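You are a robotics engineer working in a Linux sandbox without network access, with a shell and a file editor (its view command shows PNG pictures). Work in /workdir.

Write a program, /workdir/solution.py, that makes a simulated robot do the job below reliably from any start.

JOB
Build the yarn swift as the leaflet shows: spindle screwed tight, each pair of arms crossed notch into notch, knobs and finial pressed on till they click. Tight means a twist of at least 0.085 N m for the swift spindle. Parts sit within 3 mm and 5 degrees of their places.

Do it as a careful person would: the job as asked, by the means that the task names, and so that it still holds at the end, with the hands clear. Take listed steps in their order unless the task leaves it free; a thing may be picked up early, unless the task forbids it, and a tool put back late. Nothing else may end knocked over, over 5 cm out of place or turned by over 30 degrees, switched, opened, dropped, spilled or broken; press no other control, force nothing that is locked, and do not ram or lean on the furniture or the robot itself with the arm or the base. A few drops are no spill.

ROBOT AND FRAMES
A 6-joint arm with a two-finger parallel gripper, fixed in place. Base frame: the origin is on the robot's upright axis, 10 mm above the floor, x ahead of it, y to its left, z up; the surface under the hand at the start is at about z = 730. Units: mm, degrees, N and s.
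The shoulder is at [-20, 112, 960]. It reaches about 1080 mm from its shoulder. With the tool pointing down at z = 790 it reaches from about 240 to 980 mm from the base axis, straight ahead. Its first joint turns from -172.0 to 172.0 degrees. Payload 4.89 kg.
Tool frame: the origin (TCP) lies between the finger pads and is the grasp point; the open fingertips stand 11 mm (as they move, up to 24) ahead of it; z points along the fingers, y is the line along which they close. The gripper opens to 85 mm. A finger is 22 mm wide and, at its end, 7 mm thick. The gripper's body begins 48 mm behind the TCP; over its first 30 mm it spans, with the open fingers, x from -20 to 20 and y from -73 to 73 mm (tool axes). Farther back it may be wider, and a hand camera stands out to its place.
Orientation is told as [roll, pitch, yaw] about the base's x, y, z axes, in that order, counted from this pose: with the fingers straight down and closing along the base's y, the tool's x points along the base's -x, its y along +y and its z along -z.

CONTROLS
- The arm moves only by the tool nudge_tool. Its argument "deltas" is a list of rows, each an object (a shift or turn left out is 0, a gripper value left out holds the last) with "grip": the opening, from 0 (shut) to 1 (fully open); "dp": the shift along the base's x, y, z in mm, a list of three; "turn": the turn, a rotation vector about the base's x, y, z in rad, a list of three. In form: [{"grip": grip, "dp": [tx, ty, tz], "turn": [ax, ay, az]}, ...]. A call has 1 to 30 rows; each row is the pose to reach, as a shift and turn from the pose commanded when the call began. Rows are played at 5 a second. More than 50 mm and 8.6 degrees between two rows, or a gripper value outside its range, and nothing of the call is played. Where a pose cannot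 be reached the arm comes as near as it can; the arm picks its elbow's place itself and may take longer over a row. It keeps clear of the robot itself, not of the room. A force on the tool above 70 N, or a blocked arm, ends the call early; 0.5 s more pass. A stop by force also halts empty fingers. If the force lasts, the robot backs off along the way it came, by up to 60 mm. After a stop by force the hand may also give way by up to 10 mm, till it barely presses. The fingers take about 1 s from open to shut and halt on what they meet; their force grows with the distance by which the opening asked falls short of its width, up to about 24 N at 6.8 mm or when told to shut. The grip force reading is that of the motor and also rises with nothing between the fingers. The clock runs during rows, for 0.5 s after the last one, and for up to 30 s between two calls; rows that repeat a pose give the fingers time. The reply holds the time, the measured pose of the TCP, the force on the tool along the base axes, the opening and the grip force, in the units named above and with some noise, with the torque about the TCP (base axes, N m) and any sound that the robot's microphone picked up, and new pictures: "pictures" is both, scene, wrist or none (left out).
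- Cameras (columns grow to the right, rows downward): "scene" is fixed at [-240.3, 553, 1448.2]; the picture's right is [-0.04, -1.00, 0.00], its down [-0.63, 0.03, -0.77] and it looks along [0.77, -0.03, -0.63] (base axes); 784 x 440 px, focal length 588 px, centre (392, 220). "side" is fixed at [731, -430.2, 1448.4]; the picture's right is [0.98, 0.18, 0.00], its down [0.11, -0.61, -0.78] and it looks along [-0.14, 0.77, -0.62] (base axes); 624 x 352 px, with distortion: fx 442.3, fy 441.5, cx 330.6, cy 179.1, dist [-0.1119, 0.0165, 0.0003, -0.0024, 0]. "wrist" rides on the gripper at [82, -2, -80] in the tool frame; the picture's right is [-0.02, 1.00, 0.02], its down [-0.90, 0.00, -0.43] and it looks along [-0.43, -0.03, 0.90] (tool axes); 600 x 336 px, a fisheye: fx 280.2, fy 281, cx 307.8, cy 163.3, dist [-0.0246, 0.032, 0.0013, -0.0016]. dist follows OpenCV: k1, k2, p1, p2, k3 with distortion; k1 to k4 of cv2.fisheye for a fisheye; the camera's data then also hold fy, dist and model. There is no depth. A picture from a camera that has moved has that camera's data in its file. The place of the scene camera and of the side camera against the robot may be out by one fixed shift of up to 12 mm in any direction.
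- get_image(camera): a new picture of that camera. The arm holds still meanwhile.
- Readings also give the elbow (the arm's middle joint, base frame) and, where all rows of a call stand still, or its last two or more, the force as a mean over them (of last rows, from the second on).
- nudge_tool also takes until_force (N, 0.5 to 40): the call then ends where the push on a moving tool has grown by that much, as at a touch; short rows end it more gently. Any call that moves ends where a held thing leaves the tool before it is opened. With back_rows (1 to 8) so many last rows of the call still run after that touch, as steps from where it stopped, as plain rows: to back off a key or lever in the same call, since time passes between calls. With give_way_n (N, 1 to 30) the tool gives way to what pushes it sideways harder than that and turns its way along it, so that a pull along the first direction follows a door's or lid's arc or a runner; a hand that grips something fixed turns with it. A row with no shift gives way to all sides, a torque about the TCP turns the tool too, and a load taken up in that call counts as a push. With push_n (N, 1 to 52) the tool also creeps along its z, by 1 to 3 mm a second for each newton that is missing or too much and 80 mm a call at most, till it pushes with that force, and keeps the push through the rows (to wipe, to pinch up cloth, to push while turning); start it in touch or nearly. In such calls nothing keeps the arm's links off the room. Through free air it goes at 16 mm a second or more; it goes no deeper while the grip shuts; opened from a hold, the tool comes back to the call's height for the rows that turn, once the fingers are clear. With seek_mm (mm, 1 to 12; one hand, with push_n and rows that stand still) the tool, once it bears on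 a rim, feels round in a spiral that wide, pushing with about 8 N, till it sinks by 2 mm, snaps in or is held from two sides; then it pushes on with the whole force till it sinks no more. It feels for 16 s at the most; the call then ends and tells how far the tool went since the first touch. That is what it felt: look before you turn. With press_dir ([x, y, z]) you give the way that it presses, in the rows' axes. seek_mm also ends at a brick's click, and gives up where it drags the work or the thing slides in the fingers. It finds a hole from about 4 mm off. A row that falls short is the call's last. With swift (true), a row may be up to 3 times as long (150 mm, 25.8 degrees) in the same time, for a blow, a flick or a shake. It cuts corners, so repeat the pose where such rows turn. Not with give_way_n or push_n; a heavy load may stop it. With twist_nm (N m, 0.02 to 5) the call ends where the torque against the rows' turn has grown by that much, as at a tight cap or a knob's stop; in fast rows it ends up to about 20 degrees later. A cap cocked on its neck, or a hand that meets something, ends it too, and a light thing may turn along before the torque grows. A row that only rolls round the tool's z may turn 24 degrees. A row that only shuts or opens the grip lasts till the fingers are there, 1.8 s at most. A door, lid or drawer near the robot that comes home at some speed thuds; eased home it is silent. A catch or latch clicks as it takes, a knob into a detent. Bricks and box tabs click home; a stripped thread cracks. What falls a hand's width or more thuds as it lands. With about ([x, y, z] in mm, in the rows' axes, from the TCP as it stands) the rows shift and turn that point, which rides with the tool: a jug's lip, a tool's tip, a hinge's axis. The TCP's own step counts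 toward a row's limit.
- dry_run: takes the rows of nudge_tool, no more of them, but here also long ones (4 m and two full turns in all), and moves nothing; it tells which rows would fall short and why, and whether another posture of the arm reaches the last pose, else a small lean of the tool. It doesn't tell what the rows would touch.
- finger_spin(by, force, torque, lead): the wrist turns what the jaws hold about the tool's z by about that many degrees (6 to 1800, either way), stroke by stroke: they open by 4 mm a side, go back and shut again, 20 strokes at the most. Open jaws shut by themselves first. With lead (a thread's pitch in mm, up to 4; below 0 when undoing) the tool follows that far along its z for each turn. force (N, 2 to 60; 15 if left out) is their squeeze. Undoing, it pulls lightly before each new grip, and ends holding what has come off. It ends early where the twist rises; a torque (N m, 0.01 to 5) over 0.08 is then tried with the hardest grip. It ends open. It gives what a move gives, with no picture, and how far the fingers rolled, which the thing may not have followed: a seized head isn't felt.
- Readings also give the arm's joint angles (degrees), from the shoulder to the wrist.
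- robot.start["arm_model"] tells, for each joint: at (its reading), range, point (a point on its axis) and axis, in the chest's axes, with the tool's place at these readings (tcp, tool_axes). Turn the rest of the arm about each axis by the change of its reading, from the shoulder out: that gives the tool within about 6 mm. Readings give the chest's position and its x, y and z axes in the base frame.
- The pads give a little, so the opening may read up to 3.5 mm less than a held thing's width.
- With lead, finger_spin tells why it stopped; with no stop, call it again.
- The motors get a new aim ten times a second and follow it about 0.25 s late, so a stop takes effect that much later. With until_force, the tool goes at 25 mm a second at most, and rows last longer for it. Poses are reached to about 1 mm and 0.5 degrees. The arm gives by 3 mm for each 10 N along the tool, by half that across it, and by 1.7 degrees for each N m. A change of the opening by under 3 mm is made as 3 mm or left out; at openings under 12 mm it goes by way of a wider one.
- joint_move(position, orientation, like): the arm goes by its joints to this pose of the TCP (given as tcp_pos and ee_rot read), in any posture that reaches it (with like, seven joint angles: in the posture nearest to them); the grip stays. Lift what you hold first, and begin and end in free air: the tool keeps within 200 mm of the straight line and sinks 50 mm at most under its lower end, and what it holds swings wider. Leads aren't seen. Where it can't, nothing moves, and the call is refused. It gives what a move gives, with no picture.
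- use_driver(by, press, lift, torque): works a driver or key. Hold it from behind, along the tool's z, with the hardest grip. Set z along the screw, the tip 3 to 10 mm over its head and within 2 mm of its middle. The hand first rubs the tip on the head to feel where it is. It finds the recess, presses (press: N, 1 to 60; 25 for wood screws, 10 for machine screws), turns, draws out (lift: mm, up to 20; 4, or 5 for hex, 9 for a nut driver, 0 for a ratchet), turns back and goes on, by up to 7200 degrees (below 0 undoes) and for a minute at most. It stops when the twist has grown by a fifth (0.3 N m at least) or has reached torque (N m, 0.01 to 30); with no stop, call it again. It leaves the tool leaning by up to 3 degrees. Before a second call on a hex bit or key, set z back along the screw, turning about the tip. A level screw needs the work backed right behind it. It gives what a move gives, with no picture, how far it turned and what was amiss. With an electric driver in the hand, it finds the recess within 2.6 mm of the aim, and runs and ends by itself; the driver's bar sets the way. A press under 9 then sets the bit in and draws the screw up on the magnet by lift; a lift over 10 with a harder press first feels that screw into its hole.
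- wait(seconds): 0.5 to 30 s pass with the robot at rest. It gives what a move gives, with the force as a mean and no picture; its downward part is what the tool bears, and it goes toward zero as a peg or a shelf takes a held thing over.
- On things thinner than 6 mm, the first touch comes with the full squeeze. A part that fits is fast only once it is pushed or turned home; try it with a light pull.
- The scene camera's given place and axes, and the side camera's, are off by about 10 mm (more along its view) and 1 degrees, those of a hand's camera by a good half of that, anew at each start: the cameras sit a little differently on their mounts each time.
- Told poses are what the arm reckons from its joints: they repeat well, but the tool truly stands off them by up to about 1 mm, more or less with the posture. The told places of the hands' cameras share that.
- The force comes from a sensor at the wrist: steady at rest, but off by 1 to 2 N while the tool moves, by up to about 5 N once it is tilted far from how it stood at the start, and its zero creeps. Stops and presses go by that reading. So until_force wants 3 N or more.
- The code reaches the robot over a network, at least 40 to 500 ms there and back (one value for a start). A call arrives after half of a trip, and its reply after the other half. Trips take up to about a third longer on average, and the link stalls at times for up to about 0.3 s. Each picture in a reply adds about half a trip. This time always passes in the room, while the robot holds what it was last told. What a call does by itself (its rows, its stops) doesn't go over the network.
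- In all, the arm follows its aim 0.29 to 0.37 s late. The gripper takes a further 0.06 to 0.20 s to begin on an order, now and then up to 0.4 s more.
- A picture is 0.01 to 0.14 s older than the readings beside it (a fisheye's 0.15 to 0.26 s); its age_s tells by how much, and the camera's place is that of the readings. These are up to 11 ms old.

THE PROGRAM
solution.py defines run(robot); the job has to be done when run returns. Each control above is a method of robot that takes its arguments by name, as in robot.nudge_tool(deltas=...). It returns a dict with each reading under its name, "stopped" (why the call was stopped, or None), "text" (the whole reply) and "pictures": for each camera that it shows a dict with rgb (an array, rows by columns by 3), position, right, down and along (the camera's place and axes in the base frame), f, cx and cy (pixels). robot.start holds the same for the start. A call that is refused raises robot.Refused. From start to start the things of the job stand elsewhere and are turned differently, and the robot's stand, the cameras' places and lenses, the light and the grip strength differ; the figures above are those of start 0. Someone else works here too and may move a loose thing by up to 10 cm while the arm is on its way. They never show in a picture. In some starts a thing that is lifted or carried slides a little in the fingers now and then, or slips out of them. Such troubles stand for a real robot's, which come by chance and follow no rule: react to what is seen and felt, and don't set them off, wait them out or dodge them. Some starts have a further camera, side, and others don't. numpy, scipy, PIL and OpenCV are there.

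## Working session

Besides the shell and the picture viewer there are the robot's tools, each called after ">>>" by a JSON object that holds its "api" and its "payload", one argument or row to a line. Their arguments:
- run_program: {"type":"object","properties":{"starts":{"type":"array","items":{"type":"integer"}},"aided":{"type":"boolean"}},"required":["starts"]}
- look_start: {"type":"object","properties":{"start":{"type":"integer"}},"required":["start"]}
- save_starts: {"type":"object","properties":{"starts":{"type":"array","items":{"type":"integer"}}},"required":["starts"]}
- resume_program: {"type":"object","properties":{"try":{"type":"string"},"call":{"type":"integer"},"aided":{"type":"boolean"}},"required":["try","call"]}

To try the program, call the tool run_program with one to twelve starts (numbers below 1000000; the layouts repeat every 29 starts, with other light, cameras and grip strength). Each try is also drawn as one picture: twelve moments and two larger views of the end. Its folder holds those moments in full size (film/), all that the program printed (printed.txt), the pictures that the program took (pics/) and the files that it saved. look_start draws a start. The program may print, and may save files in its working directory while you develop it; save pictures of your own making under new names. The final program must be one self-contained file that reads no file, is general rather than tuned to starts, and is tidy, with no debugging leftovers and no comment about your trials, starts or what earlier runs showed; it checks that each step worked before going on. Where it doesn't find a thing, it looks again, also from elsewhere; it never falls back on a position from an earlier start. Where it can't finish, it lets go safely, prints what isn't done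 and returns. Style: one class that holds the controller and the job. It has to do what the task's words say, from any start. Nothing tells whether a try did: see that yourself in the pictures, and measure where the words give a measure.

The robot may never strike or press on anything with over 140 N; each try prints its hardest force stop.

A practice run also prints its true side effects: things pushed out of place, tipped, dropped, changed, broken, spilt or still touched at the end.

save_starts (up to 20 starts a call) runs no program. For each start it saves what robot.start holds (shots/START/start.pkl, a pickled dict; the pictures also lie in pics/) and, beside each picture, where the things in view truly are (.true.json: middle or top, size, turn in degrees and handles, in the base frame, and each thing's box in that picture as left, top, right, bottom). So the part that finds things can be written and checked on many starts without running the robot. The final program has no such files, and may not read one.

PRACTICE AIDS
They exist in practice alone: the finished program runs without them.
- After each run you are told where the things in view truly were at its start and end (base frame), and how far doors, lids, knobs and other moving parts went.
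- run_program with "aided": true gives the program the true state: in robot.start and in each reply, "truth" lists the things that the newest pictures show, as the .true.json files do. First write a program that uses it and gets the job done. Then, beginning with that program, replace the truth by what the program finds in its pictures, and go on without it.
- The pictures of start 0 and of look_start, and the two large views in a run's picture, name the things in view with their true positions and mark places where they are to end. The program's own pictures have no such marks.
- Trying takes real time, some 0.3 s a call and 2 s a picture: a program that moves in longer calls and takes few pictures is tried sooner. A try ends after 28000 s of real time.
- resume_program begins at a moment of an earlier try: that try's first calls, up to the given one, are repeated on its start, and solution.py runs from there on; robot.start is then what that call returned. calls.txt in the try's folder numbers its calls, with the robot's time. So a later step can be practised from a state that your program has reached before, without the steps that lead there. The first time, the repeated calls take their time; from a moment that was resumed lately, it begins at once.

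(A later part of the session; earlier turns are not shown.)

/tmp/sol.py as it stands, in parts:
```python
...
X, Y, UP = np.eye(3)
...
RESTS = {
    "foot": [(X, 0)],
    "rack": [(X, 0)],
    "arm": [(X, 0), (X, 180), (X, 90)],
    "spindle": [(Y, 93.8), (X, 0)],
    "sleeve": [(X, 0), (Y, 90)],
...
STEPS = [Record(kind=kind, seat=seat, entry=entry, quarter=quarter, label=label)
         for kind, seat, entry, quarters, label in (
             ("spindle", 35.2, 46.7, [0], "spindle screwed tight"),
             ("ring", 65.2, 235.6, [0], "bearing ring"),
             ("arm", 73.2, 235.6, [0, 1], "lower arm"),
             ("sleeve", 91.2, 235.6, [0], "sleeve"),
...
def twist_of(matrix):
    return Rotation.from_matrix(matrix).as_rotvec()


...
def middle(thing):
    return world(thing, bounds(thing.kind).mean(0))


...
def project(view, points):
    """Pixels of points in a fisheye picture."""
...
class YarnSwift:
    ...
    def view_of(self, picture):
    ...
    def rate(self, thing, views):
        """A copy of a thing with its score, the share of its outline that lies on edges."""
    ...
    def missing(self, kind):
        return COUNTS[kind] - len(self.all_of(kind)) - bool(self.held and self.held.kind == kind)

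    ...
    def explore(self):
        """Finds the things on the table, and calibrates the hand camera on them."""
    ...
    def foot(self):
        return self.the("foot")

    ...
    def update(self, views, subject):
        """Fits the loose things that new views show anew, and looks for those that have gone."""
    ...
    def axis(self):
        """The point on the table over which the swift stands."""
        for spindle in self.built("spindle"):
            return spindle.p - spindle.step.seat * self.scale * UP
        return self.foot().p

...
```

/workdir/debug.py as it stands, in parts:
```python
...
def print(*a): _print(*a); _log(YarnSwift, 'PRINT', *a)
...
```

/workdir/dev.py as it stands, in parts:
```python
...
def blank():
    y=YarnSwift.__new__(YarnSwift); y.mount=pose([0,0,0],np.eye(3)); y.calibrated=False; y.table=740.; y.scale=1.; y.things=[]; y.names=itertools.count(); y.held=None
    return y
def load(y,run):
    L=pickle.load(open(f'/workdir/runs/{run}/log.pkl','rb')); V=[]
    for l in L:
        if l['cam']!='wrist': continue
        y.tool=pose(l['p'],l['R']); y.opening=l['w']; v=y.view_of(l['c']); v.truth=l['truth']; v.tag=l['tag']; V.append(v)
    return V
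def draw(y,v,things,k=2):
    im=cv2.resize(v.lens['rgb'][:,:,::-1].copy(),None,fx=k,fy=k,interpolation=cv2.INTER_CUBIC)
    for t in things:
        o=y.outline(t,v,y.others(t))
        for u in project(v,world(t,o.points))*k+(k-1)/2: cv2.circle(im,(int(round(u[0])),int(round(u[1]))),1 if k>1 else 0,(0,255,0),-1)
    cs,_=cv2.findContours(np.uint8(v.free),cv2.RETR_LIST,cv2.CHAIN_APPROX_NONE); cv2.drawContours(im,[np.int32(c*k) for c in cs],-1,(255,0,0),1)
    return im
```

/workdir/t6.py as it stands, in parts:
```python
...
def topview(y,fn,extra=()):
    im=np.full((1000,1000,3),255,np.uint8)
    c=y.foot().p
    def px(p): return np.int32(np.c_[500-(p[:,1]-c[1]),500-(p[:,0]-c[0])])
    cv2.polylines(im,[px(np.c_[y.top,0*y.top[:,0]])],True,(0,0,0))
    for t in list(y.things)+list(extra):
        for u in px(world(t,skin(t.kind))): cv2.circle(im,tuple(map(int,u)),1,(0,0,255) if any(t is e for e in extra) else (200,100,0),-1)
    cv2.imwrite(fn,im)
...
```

```bash
cd /workdir && sed -n '/STEP 9 /,$p' runs/020_start3/log.txt | cut -c1-150 | head -70; grep -h -E "TRUE" runs/020_start*/log.txt | awk '{print}' | cut -c1-70 | paste - - - | head -40
```

```text
[276] === STEP 9 upper arm cpu 69
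[281] pick arm(706,-669,751.4)0.79 lean 0 grasp [-50.     0.    25.65] gap 9.0
[288] inhand arm 0.71 115 0.72 115 [0.11 0.1  0.3 ] 0.03
[288]   TRUE False [ 0.31 -0.33  0.6 ] 0 0
[290] lower 0 [ 0.26  0.19 -0.67] [ 0.8 -0.6  0. ]
[296]   axis err [-0.05 -0.45] 1.24
[296] confirm 0.79 422 [ 0.34  0.12 -0.32] 0.23
[296] === STEP 10 upper arm cpu 71
[301] pick arm(642,-475,751.5)0.85 lean 24 grasp [ 39.67  -0.   -11.46] gap 9.0
[309] inhand arm 0.67 60 0.73 60 [-0.08 -0.18  0.31] 0.22
[309]   TRUE False [-0.36 -0.72  0.19] 180 180
[311] lower 0 [ 0.11 -0.2   7.73] [0.3 0.5 0.1]
[313] lower 1 [-0.59  0.8   7.63] [-0.1  1.1 -0.4]
[315] lower 2 [-0.13 -0.24  7.63] [-0.3  1.7 -0.9]
[317] lower 3 [0.44 1.47 7.76] [-1.2  0.8 -2.6]
[319] lower 4 [-0.47 -0.14  7.83] [ 0.4  1.4 -0.5]
[321] lower 5 [0.75 0.16 9.1 ] [-2.1  3.3 -2.5]
[323] lower 6 [0.17 1.68 7.53] [ 0.6  0.  -0.6]
[325] lower 7 [-0.43 -0.69  8.72] [ 2.1  4.  -2.5]
[327] lower 8 [ 1.15  0.22 10.27] [-2.8 -0.3 -2.7]
[329] lower 9 [-1.1   0.91 11.99] [ 4.1  0.  -3.9]
[337]   axis err [-0.02 -0.54] 1.22
[337] confirm 0.8 394 [-0.66  0.1   7.4 ] 2.66
[337] PRINT Setback: the arm is not at its place.
[339] === STEP 10 upper arm cpu 74
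[343]   axis err [-0.02 -0.6 ] 1.18
[347] PRINT Setback: the hand can't get at the arm.
[349] === STEP 10 upper arm cpu 84
[353]   axis err [-0.02 -0.61] 1.17
[357] PRINT Setback: the hand can't get at the arm.
[359] === STEP 10 upper arm cpu 94
[363]   axis err [-0.02 -0.7 ] 1.19
[367] PRINT Setback: the hand can't get at the arm.
[369] === STEP 10 upper arm cpu 103
[373]   axis err [-0.05 -0.66] 1.17
[377] PRINT Setback: the hand can't get at the arm.
[379] PRINT Not done: upper arm, knob pressed on, knob pressed on, knob pressed on, knob pressed on, collar, finial pressed on
[173]   TRUE True [-0.24  0.19 -0.54] 0 0	[175]   TRUE False [-0.35  0.22  0.08] 0 0	[190]   TRUE False [-0.63 -0.05 -0.67] 0 0
[214]   TRUE True [-0.19 -0.44 -1.33] 0 0	[216]   TRUE False [-0.29 -0.44 -1.03] 0 0	[237]   TRUE False [ 0.21 -0.4  -0.78] 0 0
[259]   TRUE False [-0.19 -0.52 -0.44] 180 180	[336]   TRUE False [-0.25 -0.94 -0.76] 1 0	[360]   TRUE False [-0.38 -0.23 -1.32] 0 0
[383]   TRUE False [-0.78 -0.6  -1.29] 0 0	[406]   TRUE False [-0.62 -0.02 -1.55] 0 0	[429]   TRUE True [-0.27 -0.74 -1.39] 0 1
[431]   TRUE False [-0.93 -0.6  -1.39] 1 0	[450]   TRUE False [ 0.1  -0.75 -0.44] 0 0	[470]   TRUE False [-0.43 -0.53 -0.78] 180 180
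[498]   TRUE False [-0.64  0.29 -0.48] 0 0	[555]   TRUE True [-0.53 -0.85 -0.11] 0 4	[557]   TRUE False [-0.09 -0.65 -0.39] 4 0
[679]   TRUE False [-0.28 -0.23 -0.71] 0 0	[885]   TRUE True [ 0.28 -0.51 -1.27] 0 0	[887]   TRUE False [ 0.34 -0.69 -1.38] 0 0
[65]   TRUE False [-0.31  0.06 -0.42] 94 94	[81]   TRUE True [ 0.33 -0.47 -0.54] 0 1	[83]   TRUE True [0.22 0.02 2.83] 1 0
[85]   TRUE True [ 0.29 -0.21  2.63] 1 0	[100]   TRUE False [ 0.13 -0.59  0.17] 0 0	[155]   TRUE False [ 0.87 -1.6   0.27] 1 0
[176]   TRUE False [ 0.4  -1.06  0.15] 0 0	[197]   TRUE False [ 0.46 -0.73 -0.5 ] 180 180	[246]   TRUE False [ 0.74 -0.68 -0.27] 0 0
[270]   TRUE False [-0.33 -0.43 -0.63] 0 0	[293]   TRUE False [ 0.57 -1.09 -0.05] 0 0	[316]   TRUE False [ 0.26 -0.88 -0.98] 0 0
[339]   TRUE False [ 0.11 -0.43 -0.92] 0 0	[358]   TRUE True [ 0.23 -0.42  0.82] 3 4	[360]   TRUE False [ 0.33 -0.39  0.88] 0 0
[380]   TRUE True [-0.25 -0.7  -0.25] 178 177	[382]   TRUE False [ 0.61 -0.12 -0.52] 179 180	[407]   TRUE False [-0.26 -0.08  0.26] 1 0
[459]   TRUE False [ 0.53 -0.97 -0.49] 0 0	[553]   TRUE False [ 0.64 -0.87  0.14] 0 0	[825]   TRUE False [ 0.69 -0.73 -0.15] 0 0
[67]   TRUE True [-1.77 -1.38  1.48] 0 1	[69]   TRUE False [-1.82 -1.17  0.8 ] 1 0	[102]   TRUE False [-0.35  0.24 -0.92] 0 0
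[125]   TRUE False [-0.39 -0.2  -0.96] 0 0	[147]   TRUE False [-0.61 -0.32 -0.63] 0 0	[167]   TRUE False [-0.58  0.44  0.02] 180 180
[188]   TRUE False [-0.29 -0.14 -1.24] 0 0	[212]   TRUE True [-1.06  0.07 -0.71] 0 0	[214]   TRUE False [-0.86 -0.13 -0.61] 0 0
[237]   TRUE False [-0.95 -0.24 -0.57] 0 0	[260]   TRUE False [-0.12 -0.2  -0.78] 0 0	[67]   TRUE True [ 0.27 -0.51  9.42] 0 1
[69]   TRUE True [-0.21  0.59  9.46] 1 0	[71]   TRUE False [ 0.79 -0.21  9.26] 1 0	[86]   TRUE False [-0.64  0.41  0.63] 0 0
[108]   TRUE False [-0.59  0.71  0.44] 0 0	[128]   TRUE False [-0.25  0.19 -0.16] 0 0	[148]   TRUE False [0.13 0.58 0.31] 180 180
[168]   TRUE False [-0.38  0.36  0.68] 0 0	[192]   TRUE True [ 0.28  0.65 -0.4 ] 0 1	[194]   TRUE False [ 0.05  0.72 -0.5 ] 1 0
[217]   TRUE True [-0.55  0.47 -0.38] 0 1	[219]   TRUE False [-0.07 -0.03  0.51] 1 0	[242]   TRUE True [ 0.23  0.19 -0.37] 0 1
[244]   TRUE False [-0.33 -0.28 -0.37] 1 0	[268]   TRUE False [ 0.03  0.88 -0.44] 0 0	[288]   TRUE False [ 0.31 -0.33  0.6 ] 0 0
[309]   TRUE False [-0.36 -0.72  0.19] 180 180	[67]   TRUE False [ 0.89 -0.35 -1.01] 1 0	[82]   TRUE False [-0.06  0.29 -1.03] 0 0
[120]   TRUE False [-0.09 -0.07 -1.78] 0 0	[142]   TRUE False [-0.02  0.3  -1.21] 0 0	[164]   TRUE False [-0.36  0.33 -1.41] 180 180
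[186]   TRUE False [ 0.39  0.05 -1.69] 0 0	[210]   TRUE False [ 0.43  0.08 -2.27] 0 0	[233]   TRUE False [-0.23  0.05 -1.96] 0 0
[256]   TRUE False [ 0.14  0.74 -1.32] 0 0	[281]   TRUE False [ 0.23  0.38 -1.13] 0 0	[301]   TRUE True [-0.21 -0.3  -0.58] 2 1
[303]   TRUE False [ 0.13  0.67 -1.12] 0 0	[323]   TRUE False [ 0.43  0.28 -1.03] 180 180	[348]   TRUE False [ 0.31  0.2  -0.83] 0 0
[617]   TRUE True [-0.16  0.66 -1.61] 0 0	[619]   TRUE False [-0.06  0.66 -1.31] 0 0	[766]   TRUE False [-0.12  0.12 -0.42] 0 0
[907]   TRUE False [-0.19  0.12 -1.31] 0 0		
```

```bash
cd /workdir && for s in 3 5 11 14 16; do echo "## $s"; grep -B1 -E "TRUE True|SLID" runs/020_start$s/log.txt | grep -v '^--' | paste - - | cut -c1-150; done; ls runs/020_start3/pics | head -3;  ls runs/020_start3/pics | wc -l
```

```text
## 3
[67] inhand spindle 0.56 29 0.84 30 [-0.16  0.14 -8.91] 0.89	[67]   TRUE True [ 0.27 -0.51  9.42] 0 1
[69] inhand spindle 0.37 31 0.85 31 [-0.25  0.27  0.04] -0.02	[69]   TRUE True [-0.21  0.59  9.46] 1 0
[192] inhand stave 0.52 84 0.78 94 [0.07 0.3  0.31] 0.69	[192]   TRUE True [ 0.28  0.65 -0.4 ] 0 1
[217] inhand stave 0.6 85 0.8 91 [ 0.17  0.09 -1.77] 0.81	[217]   TRUE True [-0.55  0.47 -0.38] 0 1
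[242] inhand stave 0.54 90 0.7 94 [0.1  0.2  0.21] 0.64	[242]   TRUE True [ 0.23  0.19 -0.37] 0 1
## 5
[301] inhand arm 0.58 85 0.81 89 [-0.05  0.17 -2.31] -1.58	[301]   TRUE True [-0.21 -0.3  -0.58] 2 1
[617] inhand knob 0.62 19 0.78 19 [-0.01  0.05  0.59] 0.15	[617]   TRUE True [-0.16  0.66 -1.61] 0 0
## 11
[173] inhand spindle 0.36 126 0.79 127 [ 0.04  0.01 -3.25] 0.45	[173]   TRUE True [-0.24  0.19 -0.54] 0 0
[214] inhand ring 0.47 66 0.78 64 [0.06 0.08 0.71] -0.05	[214]   TRUE True [-0.19 -0.44 -1.33] 0 0
[429] inhand stave 0.58 71 0.73 76 [ 0.11 -0.11 -1.63] 0.71	[429]   TRUE True [-0.27 -0.74 -1.39] 0 1
[555] inhand knob 0.38 18 0.67 17 [ 0.59 -0.03  0.58] -3.96	[555]   TRUE True [-0.53 -0.85 -0.11] 0 4
[622] inhand knob 0.53 18 0.7 18 [-1.03  0.01  0.9 ] 7.97	[622]   SLID
[885] inhand collar 0.23 52 0.79 51 [0.19 0.06 1.01] 0.34	[885]   TRUE True [ 0.28 -0.51 -1.27] 0 0
[907] inhand finial 0.6 32 0.82 32 [ 0.02 -0.03  0.82] -0.3	[907]   SLID
[926] inhand finial 0.62 34 0.79 38 [ 0.48 -0.02  0.01] 15.77	[926]   SLID
## 14
[81] inhand spindle 0.21 27 0.79 28 [-0.2   0.33  0.02] 0.52	[81]   TRUE True [ 0.33 -0.47 -0.54] 0 1
[83] inhand spindle 0.46 29 0.83 29 [-0.01  0.28 -3.02] 0.1	[83]   TRUE True [0.22 0.02 2.83] 1 0
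[85] inhand spindle 0.67 28 0.83 28 [-0.08  0.24  0.  ] -0.05	[85]   TRUE True [ 0.29 -0.21  2.63] 1 0
[358] inhand arm 0.33 86 0.85 90 [ 0.23  0.11 -4.44] -3.74	[358]   TRUE True [ 0.23 -0.42  0.82] 3 4
[380] inhand arm 0.54 61 0.7 61 [ 0.34  0.05 -2.17] -3.31	[380]   TRUE True [-0.25 -0.7  -0.25] 178 177
[607] inhand knob 0.41 17 0.78 16 [0.1  0.03 0.77] -0.01	[607]   SLID
## 16
[67] inhand spindle 0.42 28 0.66 29 [-0.43  0.08 -0.05] -1.06	[67]   TRUE True [-1.77 -1.38  1.48] 0 1
[212] inhand stave 0.38 69 0.79 91 [ -0.22  -0.2  -10.25] 0.43	[212]   TRUE True [-1.06  0.07 -0.71] 0 0
000_scene.json
000_scene.png
000_side.json
256
```

```bash
cd /workdir && cat > t7.py <<'EOF'
from t6 import *
import os
def views(run,c0,c1):
    L,S=pickle.load(open(f'/workdir/runs/{run}/log.pkl','rb'))
    files=sorted(glob.glob(f'/workdir/runs/{run}/pics/*_wrist.png'))
    files=files[-len(L):]
    V=[]
    for l,f in zip(L,files):
        if c0<=l['call']<=c1:
            y=blank(); vars(y).update(pickle.loads(l['state'])); y.names=itertools.count(10**6); y.log=print
            for t in y.things: t.step = t.step and next((s for s in STEPS if (s.kind,s.seat,s.quarter)==(t.step.kind,t.step.seat,t.step.quarter)),t.step)
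            c=dict(l['c']); c['rgb']=cv2.imread(f)[:,:,::-1].copy()
            v=y.view_of(c); v.truth=l['truth']; v.call=l['call']; v.y=y; v.file=f; y.view=v; V.append(v)
    return V
if __name__=='__main__':
    V=views(sys.argv[1],int(sys.argv[2]),int(sys.argv[3]))
    print([(v.call,v.file[-13:]) for v in V])
    ims=[]
    for v in V[:6]:
        y=v.y; c=project(v,y.axis()+205*y.scale*UP).round().astype(int)
        im=cv2.copyMakeBorder(v.lens['rgb'][:,:,::-1],60,60,60,60,0)[c[1]:c[1]+120,c[0]:c[0]+120]
        ims.append(cv2.resize(im,None,fx=3.3,fy=3.3,interpolation=cv2.INTER_CUBIC))
    cv2.imwrite('/tmp/a.png',np.vstack([np.hstack(ims[:3]),np.hstack(ims[3:6])]))
    for q in V[-1].truth:
        if 'arm' in q['name'] or 'stave' in q['name'] or 'sleeve' in q['name'] or 'spindle' in q['name']: print({k:q[k] for k in q if k not in ('box','size')})
EOF
python3 t7.py 020_start3 330 360
```

```text
[(335, '376_wrist.png'), (337, '378_wrist.png'), (341, '383_wrist.png'), (343, '385_wrist.png'), (345, '387_wrist.png'), (347, '389_wrist.png'), (351, '393_wrist.png'), (353, '395_wrist.png'), (355, '397_wrist.png'), (357, '399_wrist.png')]
{'name': 'cross arm', 'centre': [548.0, -346.0, 929.0], 'yaw': -62.0, 'tilt': 0, 'foot_top_z': [920.0, 937.0]}
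{'name': 'cross arm', 'centre': [547.0, -345.0, 936.0], 'yaw': 28.0, 'tilt': 176, 'foot_top_z': [923.0, 950.0]}
{'name': 'cross arm', 'centre': [549.0, -346.0, 820.0], 'yaw': -62.0, 'tilt': 0, 'foot_top_z': [811.0, 828.0]}
{'name': 'cross arm', 'centre': [548.0, -346.0, 819.0], 'yaw': 28.0, 'tilt': 180, 'foot_top_z': [811.0, 828.0]}
{'name': 'cane sleeve', 'centre': [548.0, -345.0, 874.0], 'yaw': -28.0, 'tilt': 0, 'foot_top_z': [828.0, 920.0]}
{'name': 'cane stave', 'centre': [602.0, -445.0, 881.0], 'yaw': 13.0, 'tilt': 0, 'foot_top_z': [813.0, 948.0]}
{'name': 'cane stave', 'centre': [495.0, -246.0, 881.0], 'yaw': -111.0, 'tilt': 0, 'foot_top_z': [813.0, 948.0]}
{'name': 'cane stave', 'centre': [647.0, -292.0, 881.0], 'yaw': -61.0, 'tilt': 1, 'foot_top_z': [813.0, 948.0]}
{'name': 'cane stave', 'centre': [448.0, -398.0, 881.0], 'yaw': -160.0, 'tilt': 0, 'foot_top_z': [813.0, 948.0]}
{'name': 'swift spindle', 'centre': [548.0, -345.0, 869.0], 'yaw': -31.0, 'tilt': 0, 'foot_top_z': [776.0, 962.0]}
{'name': 'stave knob', 'centre': [456.0, -105.0, 753.0], 'yaw': -51.0, 'tilt': 0, 'foot_top_z': [743.0, 763.0]}
{'name': 'stave knob', 'centre': [710.0, -245.0, 753.0], 'yaw': 66.0, 'tilt': 0, 'foot_top_z': [743.0, 763.0]}
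{'name': 'stave knob', 'centre': [873.0, 82.0, 753.0], 'yaw': 17.0, 'tilt': 0, 'foot_top_z': [743.0, 763.0]}
```

View /tmp/a.png

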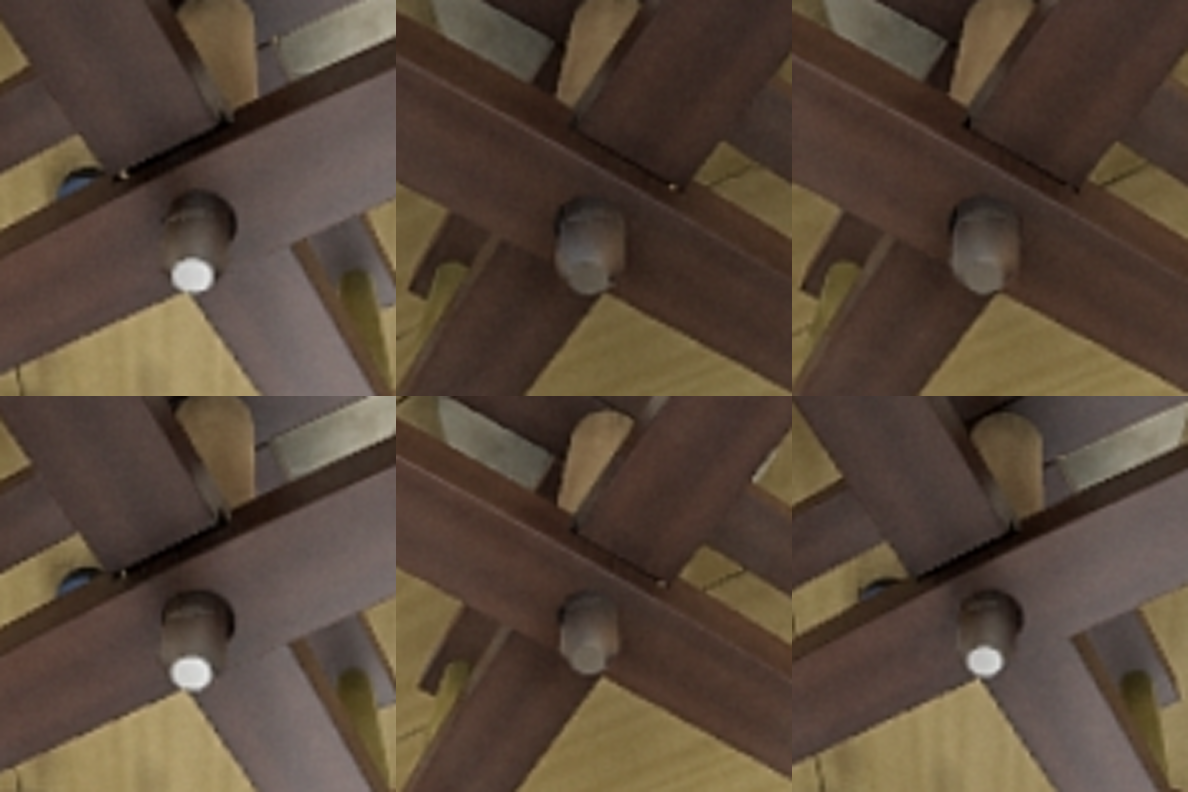

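```bash
cd /workdir && sed -n '/\[277\]/,$p' runs/020_start16/log.txt | head -20; cat > /tmp/t8.py <<'EOF'
import sys; sys.path.insert(0,'/workdir')
from t7 import *
V=views('020_start16',284,345)
print([v.call for v in V])
v=V[-1]; y=v.y
for t in y.things: print(t.kind,t.p,t.R[:,2],bool(t.step))
print([q for q in v.truth if 'stave' in q['name']])
topview(y,'/tmp/top.png')
a=cv2.imread('/tmp/top.png')
b=np.vstack([draw(y,w,y.things,1) for w in V[-2:]]+[V[0].lens['rgb'][:,:,::-1]])
cv2.imwrite('/tmp/a.png',np.hstack([a[:,100:900],b[:1000]]))
EOF
python3 /tmp/t8.py
```

```text
[277] pick sta(598,483,827.1)0.76 lean 0 grasp [  0.     0.   113.21] gap 9.0
[283] !! nudge_tool None stopped in row 5: the held thing left the tool; the commanded pose is now the measured one
[284] PRINT Setback: stopped in row 5: the held thing left the tool; the commanded pose is now the measured one.
[286] === STEP 8 stave cpu 68
[290]   axis err [ 0.47 -0.31] 1.2
[290] HUNT stave
[332] UPDATE gone ['kno(465,420,760.4)0.92'] new ['kno(447,426,760.3)0.80']
[332] PRINT Setback: the hand can't get at the stave.
[334] === STEP 8 stave cpu 73
[338]   axis err [ 0.51 -0.38] 1.21
[342] PRINT Setback: the hand can't get at the stave.
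[344] === STEP 8 stave cpu 75
[348]   axis err [ 0.52 -0.37] 1.2
[352] PRINT Setback: the hand can't get at the stave.
[354] === STEP 8 stave cpu 76
[358]   axis err [ 0.58 -0.35] 1.21
[362] PRINT Setback: the hand can't get at the stave.
[364] PRINT Not done: stave, upper arm, upper arm, knob pressed on, knob pressed on, knob pressed on, knob pressed on, collar, finial pressed on
[288, 290, 292, 294, 296, 298, 300, 302, 304, 306, 308, 310, 312, 314, 316, 318, 320, 322, 324, 326, 328, 330, 332, 336, 338, 340, 342]
arm [882.82  49.81 768.06] [ 0.  0. -1.] False
arm [991.6  -33.14 750.15] [-0. -0.  1.] False
collar [587.14 680.   749.97] [-0. -0.  1.] False
knob [463.01 269.81 749.96] [-0.  0.  1.] False
knob [396.51 452.8  749.99] [-0.  0.  1.] False
knob [499.14 237.28 749.95] [-0.  0.  1.] False
leaflet [806.1  525.1  889.33] [-0.71 -0.48  0.51] False
rack [551.97 406.96 749.81] [-0. -0.  1.] False
finial [440.94 685.45 763.81] [ 0.95  0.31 -0.  ] False
foot [651.67 285.6  749.89] [0. 0. 1.] False
stave [485.59 487.64 757.35] [-0.32 -0.95  0.  ] False
knob [447.4  426.05 749.95] [-0. -0.  1.] False
spindle [651.51 285.62 786.07] [0. 0. 1.] True
ring [651.51 285.62 815.78] [0. 0. 1.] True
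sleeve [651.51 285.62 841.52] [0. 0. 1.] True
stave [616.49 400.34 826.45] [0. 0. 1.] True
arm [652.7  284.72 822.7 ] [0. 0. 1.] True
arm [652.03 284.75 840.88] [ 0.02  0.   -1.  ] True
stave [768.56 320.43 826.24] [-0.  0.  1.] True
stave [537.63 249.14 826.53] [-0.  0.  1.] True
[{'name': 'cane stave', 'centre': [537.0, 250.0, 897.0], 'size': [15.0, 15.0, 145.0], 'yaw': -128.0, 'tilt': 0, 'foot_top_z': [824.0, 969.0]}, {'name': 'cane stave', 'centre': [617.0, 401.0, 897.0], 'size': [15.0, 15.0, 145.0], 'yaw': 72.0, 'tilt': 0, 'foot_top_z': [824.0, 969.0]}, {'name': 'cane stave', 'centre': [768.0, 321.0, 897.0], 'size': [15.0, 15.0, 145.0], 'yaw': -172.0, 'tilt': 0, 'foot_top_z': [824.0, 969.0]}, {'name': 'cane stave', 'centre': [462.0, 420.0, 757.0], 'size': [15.0, 15.0, 145.0], 'yaw': -19.0, 'tilt': 90, 'foot_top_z': [747.0, 768.0]}, {'name': 'stave knob', 'centre': [499.0, 238.0, 760.0], 'size': [19.0, 19.0, 21.0], 'yaw': -167.0, 'tilt': 0, 'foot_top_z': [750.0, 771.0]}, {'name': 'stave knob', 'centre': [447.0, 426.0, 760.0], 'size': [19.0, 19.0, 21.0], 'yaw': -87.0, 'tilt': 0, 'foot_top_z': [750.0, 771.0]}, {'name': 'stave knob', 'centre': [396.0, 453.0, 760.0], 'size': [19.0, 19.0, 21.0], 'yaw': 163.0, 'tilt': 0, 'foot_top_z': [750.0, 771.0]}]
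```

View /tmp/a.png

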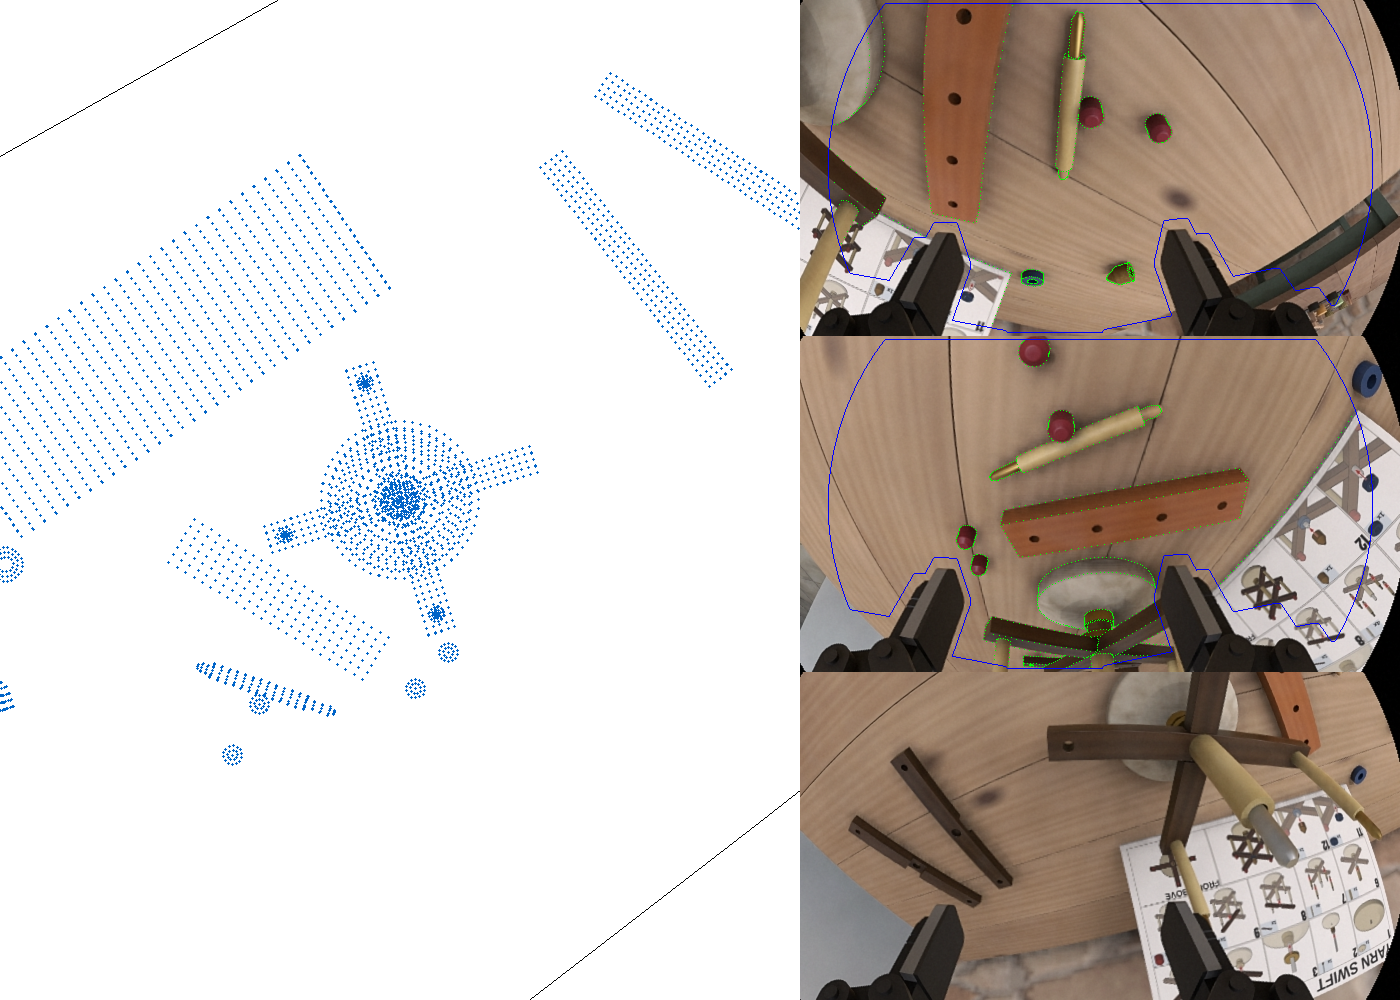

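```bash
cd /workdir && cat > /tmp/t9.py <<'EOF'
import sys; sys.path.insert(0,'/workdir')
from t7 import *
for s in (2,3,5,11,14,16):
    L,S=pickle.load(open(f'/workdir/runs/020_start{s}/log.pkl','rb'))
    known=[]
    print('##',s,len(L))
    for l in L:
        st=pickle.loads(l['state'])
        for q in l['truth'] or []:
            c=np.array(q['centre'])
            if q['foot_top_z'][0]>st['table']+12: continue
            if not any(n==q['name'] and np.linalg.norm(c-p)<4 for n,p in known):
                known.append((q['name'],c))
                if l['call']>30: print(l['call'],q['name'],c,q['tilt'])
EOF
python3 /tmp/t9.py
cat > t8.py <<'EOF'
# offline replay of explore on logged pictures
from t7 import *
def replay(run):
    V=views(run,0,120)
    y=blank(); y0=V[0].y
    y.facing=y0.facing; y.setbacks=0; y.top=None; y.log=print; y.fast=set()
    it=iter(V)
    def snap():
        v=next(it); y.tool=y.aim=v.tool; y.opening=v.opening; y.view=y.view_of(v.lens); y.view.truth=v.truth; return y.view
    y.snap=snap; y.tool=y.aim=V[0].tool; y.opening=85
    y.travel=lambda *a:None
    y.look_closer=lambda d: print('closer',[(t.kind,round(t.score,2)) for t in d if y.missing(t.kind)])
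    try: y.explore()
    except Setback as e: print('SETBACK',e)
    print(run,y.scale,y.table,y.mount.p,np.degrees(twist_of(y.mount.R)),[k for k in RESTS if y.missing(k)])
    T={(q['name'],tuple(q['centre'])) for v in V[:24] for q in v.truth or []}
    if T: print(' '.join('%s %.1f/%.2f'%(t.kind[:3],min(np.linalg.norm(middle(t)-c) for n,c in T),t.score) for t in y.things))
    return y
if __name__=='__main__':
    for r in sys.argv[1:]: replay(r)
EOF
python3 t8.py 020_start2 020_start11
```

```text
## 2 120
## 3 125
77 swift spindle [658. 149. 836.] 0
## 5 368
73 swift spindle [659. 143. 850.] 0
106 bearing ring [631. -11. 752.] 0
## 11 303
181 swift spindle [209. 633. 840.] 0
## 14 413
71 swift spindle [686. 283. 759.] 94
91 swift spindle [686. 281. 842.] 0
126 bearing ring [ 484. -215.  750.] 0
142 bearing ring [ 482. -222.  750.] 0
## 16 126
40 cane stave [506. 331. 826.] 0
40 cane stave [536. 382. 826.] 0
40 cane stave [567. 433. 826.] 0
40 cane stave [598. 484. 826.] 0
93 swift spindle [267. 615. 849.] 0
288 cane stave [462. 420. 757.] 90
288 stave knob [447. 426. 760.] 0
close foot 0.3342141819757501 [-2.4  -2.12  5.21]
closer []
020_start2 1.0395927826436997 736.7944801495439 [ 3.8  -4.83 -5.07] [-0.09 -0.2  -0.37] []
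foo 0.5/0.49 arm 0.4/0.79 arm 0.4/0.73 arm 0.8/0.70 arm 0.9/0.67 rin 0.1/0.83 col 0.1/0.81 kno 0.7/0.85 kno 0.4/0.85 kno 135.1/0.81 kno 0.5/0.78 lea 243.9/0.63 rac 76.2/0.80 spi 0.8/0.55 sle 0.4/0.75 sta 0.4/0.85 sta 0.6/0.78 sta 0.8/0.76 sta 0.8/0.69 fin 97.3/0.67
close foot 0.4200894625312859 [-0.26 -0.73  2.94]
closer []
020_start11 0.9667061583280476 742.8534908956775 [ 1.82 -4.72 -5.83] [-0.05  0.21  0.17] []
foo 0.5/0.76 arm 1.0/0.78 arm 1.0/0.77 arm 1.1/0.75 arm 0.8/0.72 rin 1.3/0.87 col 0.8/0.77 kno 108.4/0.82 kno 0.7/0.82 kno 0.3/0.81 kno 0.8/0.80 lea 249.6/0.62 rac 70.6/0.82 spi 0.8/0.58 sle 0.6/0.80 sta 0.9/0.81 sta 0.9/0.80 sta 0.9/0.79 sta 0.9/0.79 fin 104.3/0.76
```

```bash
cd /workdir && cat > /tmp/t10.py <<'EOF'
import sys; sys.path.insert(0,'/workdir')
from t8 import *
ims=[]
for r in ('020_start2','020_start14'):
    y=replay(r)
    V=views(r,0,120)[19:24]
    W=[]
    for v in V:
        y.tool=v.tool; y.opening=v.opening; W.append(y.view_of(v.lens))
    print([round(y.rate(y.foot(),[w]).score,2) for w in W])
    row=[]
    for w in W[:3]:
        c=project(w,middle(y.foot())).round().astype(int)*2
        im=cv2.copyMakeBorder(draw(y,w,[y.foot()],2),240,240,240,240,0)[c[1]:c[1]+480,c[0]:c[0]+480]
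        row.append(im)
    ims.append(np.hstack(row))
cv2.imwrite('/tmp/a.png',np.vstack(ims))
EOF
python3 /tmp/t10.py | cut -c1-200
```

```text
close foot 0.3342141819757501 [-2.4  -2.12  5.21]
closer []
020_start2 1.0395927826436997 736.7944801495439 [ 3.8  -4.83 -5.07] [-0.09 -0.2  -0.37] []
foo 0.5/0.49 arm 0.4/0.79 arm 0.4/0.73 arm 0.8/0.70 arm 0.9/0.67 rin 0.1/0.83 col 0.1/0.81 kno 0.7/0.85 kno 0.4/0.85 kno 135.1/0.81 kno 0.5/0.78 lea 243.9/0.63 rac 76.2/0.80 spi 0.8/0.55 sle 0.4/0.75 
[np.float64(0.8), np.float64(0.76), np.float64(0.77), np.float64(0.6), np.float64(0.75)]
close foot 0.628553084371765 [0.07 0.58 0.32]
closer []
020_start14 0.9473093181263363 746.8092254367599 [ 0.78  5.09 -0.83] [ 0.11  0.51 -0.22] []
foo 0.8/0.51 arm 0.8/0.78 arm 1.2/0.74 arm 1.4/0.72 arm 0.8/0.72 rin 1.6/0.78 col 1.7/0.76 kno 0.7/0.76 kno 60.8/0.73 kno 1.3/0.73 kno 1.3/0.72 lea 272.1/0.78 rac 69.0/0.81 spi 1.0/0.53 sle 1.5/0.62 s
[np.float64(0.75), np.float64(0.72), np.float64(0.71), np.float64(0.51), np.float64(0.65)]
```

View /tmp/a.png

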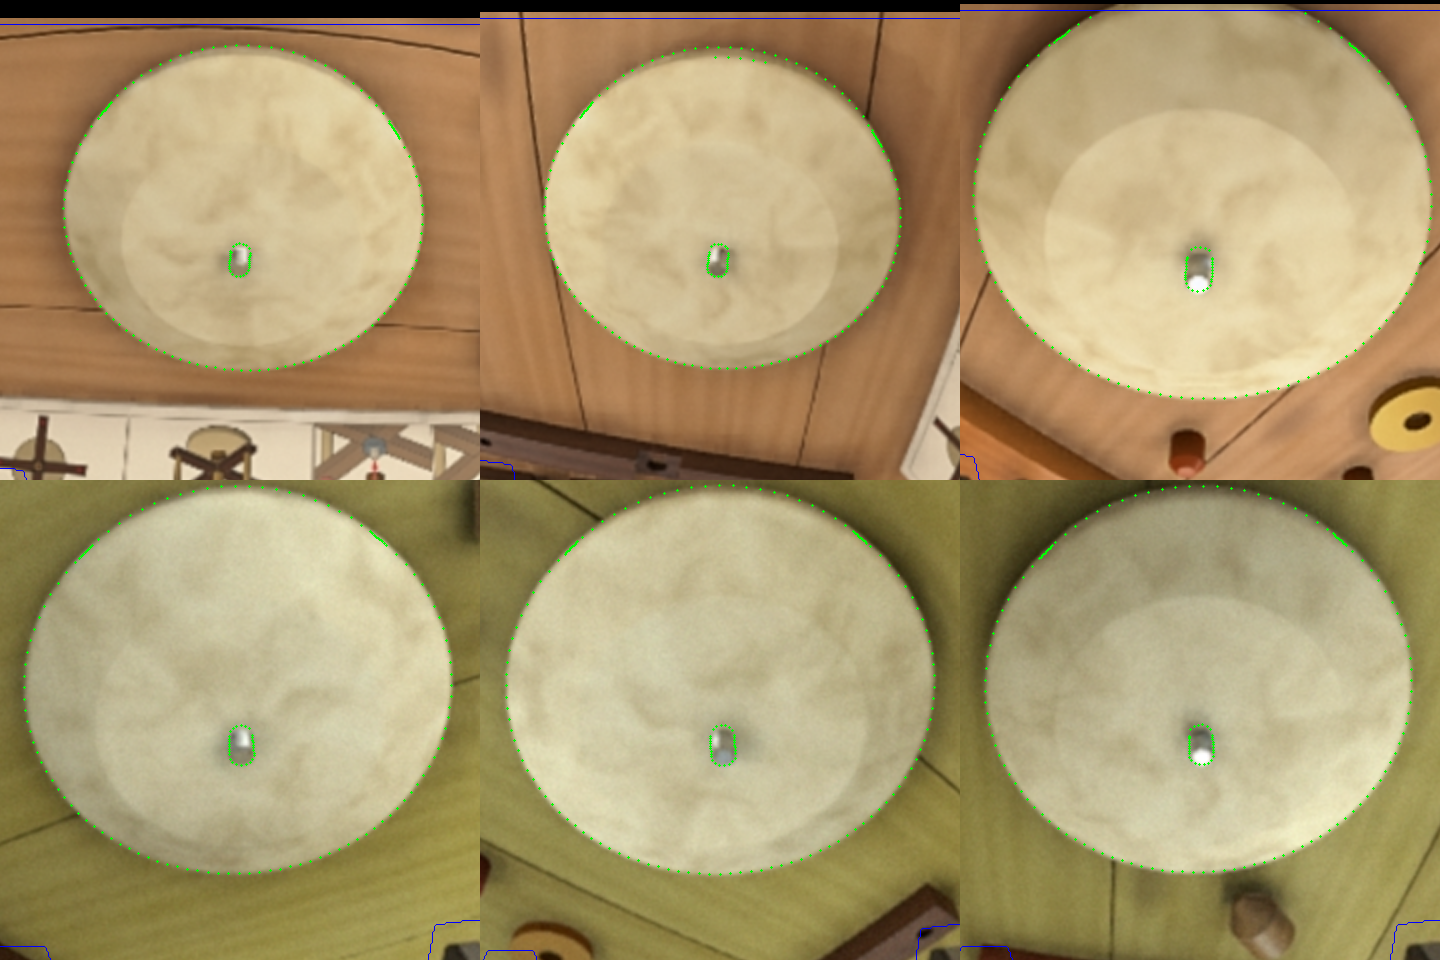

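```bash
cd /workdir && for s in 3 5 11 14 16; do grep -E -B1 "\] spin " runs/020_start$s/log.txt | grep -v '!!' | grep -v '^--' | cut -c1-150; grep -m1 confirm runs/020_start$s/log.txt; done; grep -h -m2 '!! finger' runs/020_start3/log.txt; cat t5.py; ls *.pkl /tmp/*.pkl
```

```text
[88] lower 0 [ 0.31 -0.28 -1.16] [ 0.  -0.4 -3.1]
[89] spin 3.03 None
[90] spin 0.73 the twist at the wrist rose to the torque asked for
[96] confirm 0.79 376 [-0.09 -0.06  0.7 ] 0.05
[84] lower 0 [-0.16  0.29 -0.7 ] [-0.9  1.8 -2.7]
[85] spin 4.4 None
[86] spin 1.8 the twist at the wrist rose to the torque asked for
[92] confirm 0.78 370 [-0.06 -0.05  1.11] 0.19
[192] lower 0 [ 0.56  0.02 -0.8 ] [ 0.3  0.2 -3.1]
[193] spin 3.13 None
[194] spin -0.47 None
[195] spin -0.37 the twist at the wrist rose to the torque asked for
[201] confirm 0.78 350 [0.18 0.07 0.93] 0.08
[102] lower 0 [ 0.16 -0.5  -0.41] [-1.7 -1.6 -3. ]
[103] spin 3.67 None
[104] spin 1.27 None
[105] spin 1.67 the twist at the wrist rose to the torque asked for
[111] confirm 0.74 375 [-0.45  0.19  0.59] 0.29
[104] lower 0 [-0.34  0.63  0.95] [-0.1  2.6  1.9]
[105] spin 5.17 None
[106] spin 2.47 None
[107] spin 1.87 the twist at the wrist rose to the torque asked for
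[113] confirm 0.79 372 [ 0.14 -0.22  0.85] 0.14
[90] !! finger_spin None the twist at the wrist rose to the torque asked for
# offline planning rehearsal on found layouts
from dev import *
np.set_printoptions(suppress=True,precision=1)
for st in map(int,sys.argv[1:]):
    y=blank(); y.things,y.mount,y.scale,y.table,y.top=pickle.load(open(f'/tmp/all{st}.pkl','rb')); y.calibrated=True; V=load(y,f'009_start{st}'); y.names=itertools.count(10000)
    for t in y.things: t.step=None
    y.facing=bearing(V[2].tool.p); y.view=V[-1]; y.aim=y.tool; y.log=lambda *a:0; t0=time.time(); out=[]
    def travel(to,opening=None):
        t=time.time(); S=y.route(to,max(y.opening,opening or 0)); y.aim=y.tool=to; y.opening=opening or y.opening
        if time.time()-t>2: out.append('slow%.0f'%(time.time()-t))
    def review(t,d=200):
        vs=[]
        for _ in range(2): q=y.vantage(t,d,vs); travel(q,85.); vs.append(compose(q,pose([82,0,-80],np.eye(3))))
    def pick(p):
        travel(p.hover,p.opening); y.held=moved(p.thing,inverse(p.grasp)); y.held.width=y.opening=p.grasp.width; y.things=y.others(p.thing)
        out.append('%s:%d/%d%s'%(p.thing.kind[:2],lean(p.hover),lean(compose(p.place,p.grasp)),'' if p.opening-p.grasp.width>17 else 'g%.0f'%((p.opening-p.grasp.width)/2)))
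    def set_down(pl,rise=30):
        p=y.carry(pl,rise); y.opening+=12; y.held=None; y.note(p)
    y.travel=travel; y.review=review; y.pick=pick; y.set_down=set_down; y.has_slid=lambda:False
    y.cross_yaw=y.choose_cross_yaw(); out.append('r%d yaw %d (%ds)'%(apart(y.foot().p,LINKS.base),y.cross_yaw-bearing(y.foot().p),time.time()-t0))
    try:
        for s in STEPS:
            if y.missing(s.kind): break
            review(y.seat(s),190); y.fetch(s); set_down([y.seat(s)],y.clearing(s))
    except Setback as e: out.append('FAIL '+str(e)); import traceback; tb=e.__traceback__; L=[f.f_locals for f,_ in traceback.walk_tb(tb)][-1]; [print(q.at,q.gap,''.join(str(int(q.free.get(tuple(v),2))) for v in q.vias)) for q in L.get('ends',[])]
    print(st,round(time.time()-t0),*out,flush=True)
/tmp/all1.pkl
/tmp/all10.pkl
/tmp/all13.pkl
/tmp/all14.pkl
/tmp/all16.pkl
/tmp/all18.pkl
/tmp/all19.pkl
/tmp/all2.pkl
/tmp/all22.pkl
/tmp/all3.pkl
/tmp/all5.pkl
/tmp/all6.pkl
/tmp/big1.pkl
/tmp/big10.pkl
/tmp/big13.pkl
/tmp/big14.pkl
/tmp/big16.pkl
/tmp/big18.pkl
/tmp/big19.pkl
/tmp/big2.pkl
/tmp/big22.pkl
/tmp/big3.pkl
/tmp/big5.pkl
/tmp/big6.pkl
/tmp/sp1.pkl
/tmp/sp10.pkl
/tmp/sp13.pkl
/tmp/sp14.pkl
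/tmp/sp16.pkl
/tmp/sp18.pkl
/tmp/sp19.pkl
/tmp/sp2.pkl
/tmp/sp22.pkl
/tmp/sp3.pkl
/tmp/sp5.pkl
/tmp/sp6.pklls: cannot access '*.pkl': No such file or directory
```

```bash
cd /workdir && for s in 3 5 11 14 16; do echo "## $s"; awk '/=== STEP/{printf "\n%s %s %s:", $4,$5,$6} /\] lower /{printf " %s", $0 ~ /lower 0/ ? "L0" : "L" $3} /confirm/{printf " conf %s", $3} /Setback/{printf " SB"}' runs/020_start$s/log.txt | grep -E "L[1-9]|SB" | head -12; echo; done; grep -h confirm runs/020_start*/log.txt | awk '{print $3}' | sort -n | head -8 | paste -s
```

```text
## 3
10 upper arm: L0 L1 L2 L3 L4 L5 L6 L7 L8 L9 conf 0.8 SB
10 upper arm: SB
10 upper arm: SB
10 upper arm: SB
10 upper arm: SB

## 5
1 bearing ring: SB
16 finial pressed: SB
16 finial pressed: L0 conf 0.86 SB
16 finial pressed: conf 0.86 SB
16 finial pressed: conf 0.86 SB
16 finial pressed: conf 0.85 SB

## 11
 SB SB
4 sleeve cpu: SB
10 upper arm: L0 L1 L2 conf 0.77
13 knob pressed: L0 L1 conf 0.89
16 finial pressed: L0 L0 L1 L2 L3 L4 conf 0.79

## 14
1 bearing ring: SB
1 bearing ring: SB
4 sleeve cpu: SB
14 knob pressed: L0 conf 0.82 SB
14 knob pressed: conf 0.79 SB
16 finial pressed: L0 L0 conf 0.81 SB
16 finial pressed: conf 0.75 SB
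16 finial pressed: conf 0.73 SB
16 finial pressed: conf 0.76 SB
16 finial pressed: conf 0.75 SB

## 16
0 spindle screwed: L0 L1 L2 L3 L4 L5 L6 L7 L8 L9 L0 conf 0.79
8 stave cpu: SB
8 stave cpu: SB
8 stave cpu: SB
8 stave cpu: SB
8 stave cpu: SB

0.66	0.66	0.67	0.67	0.68	0.69	0.73	0.73
```

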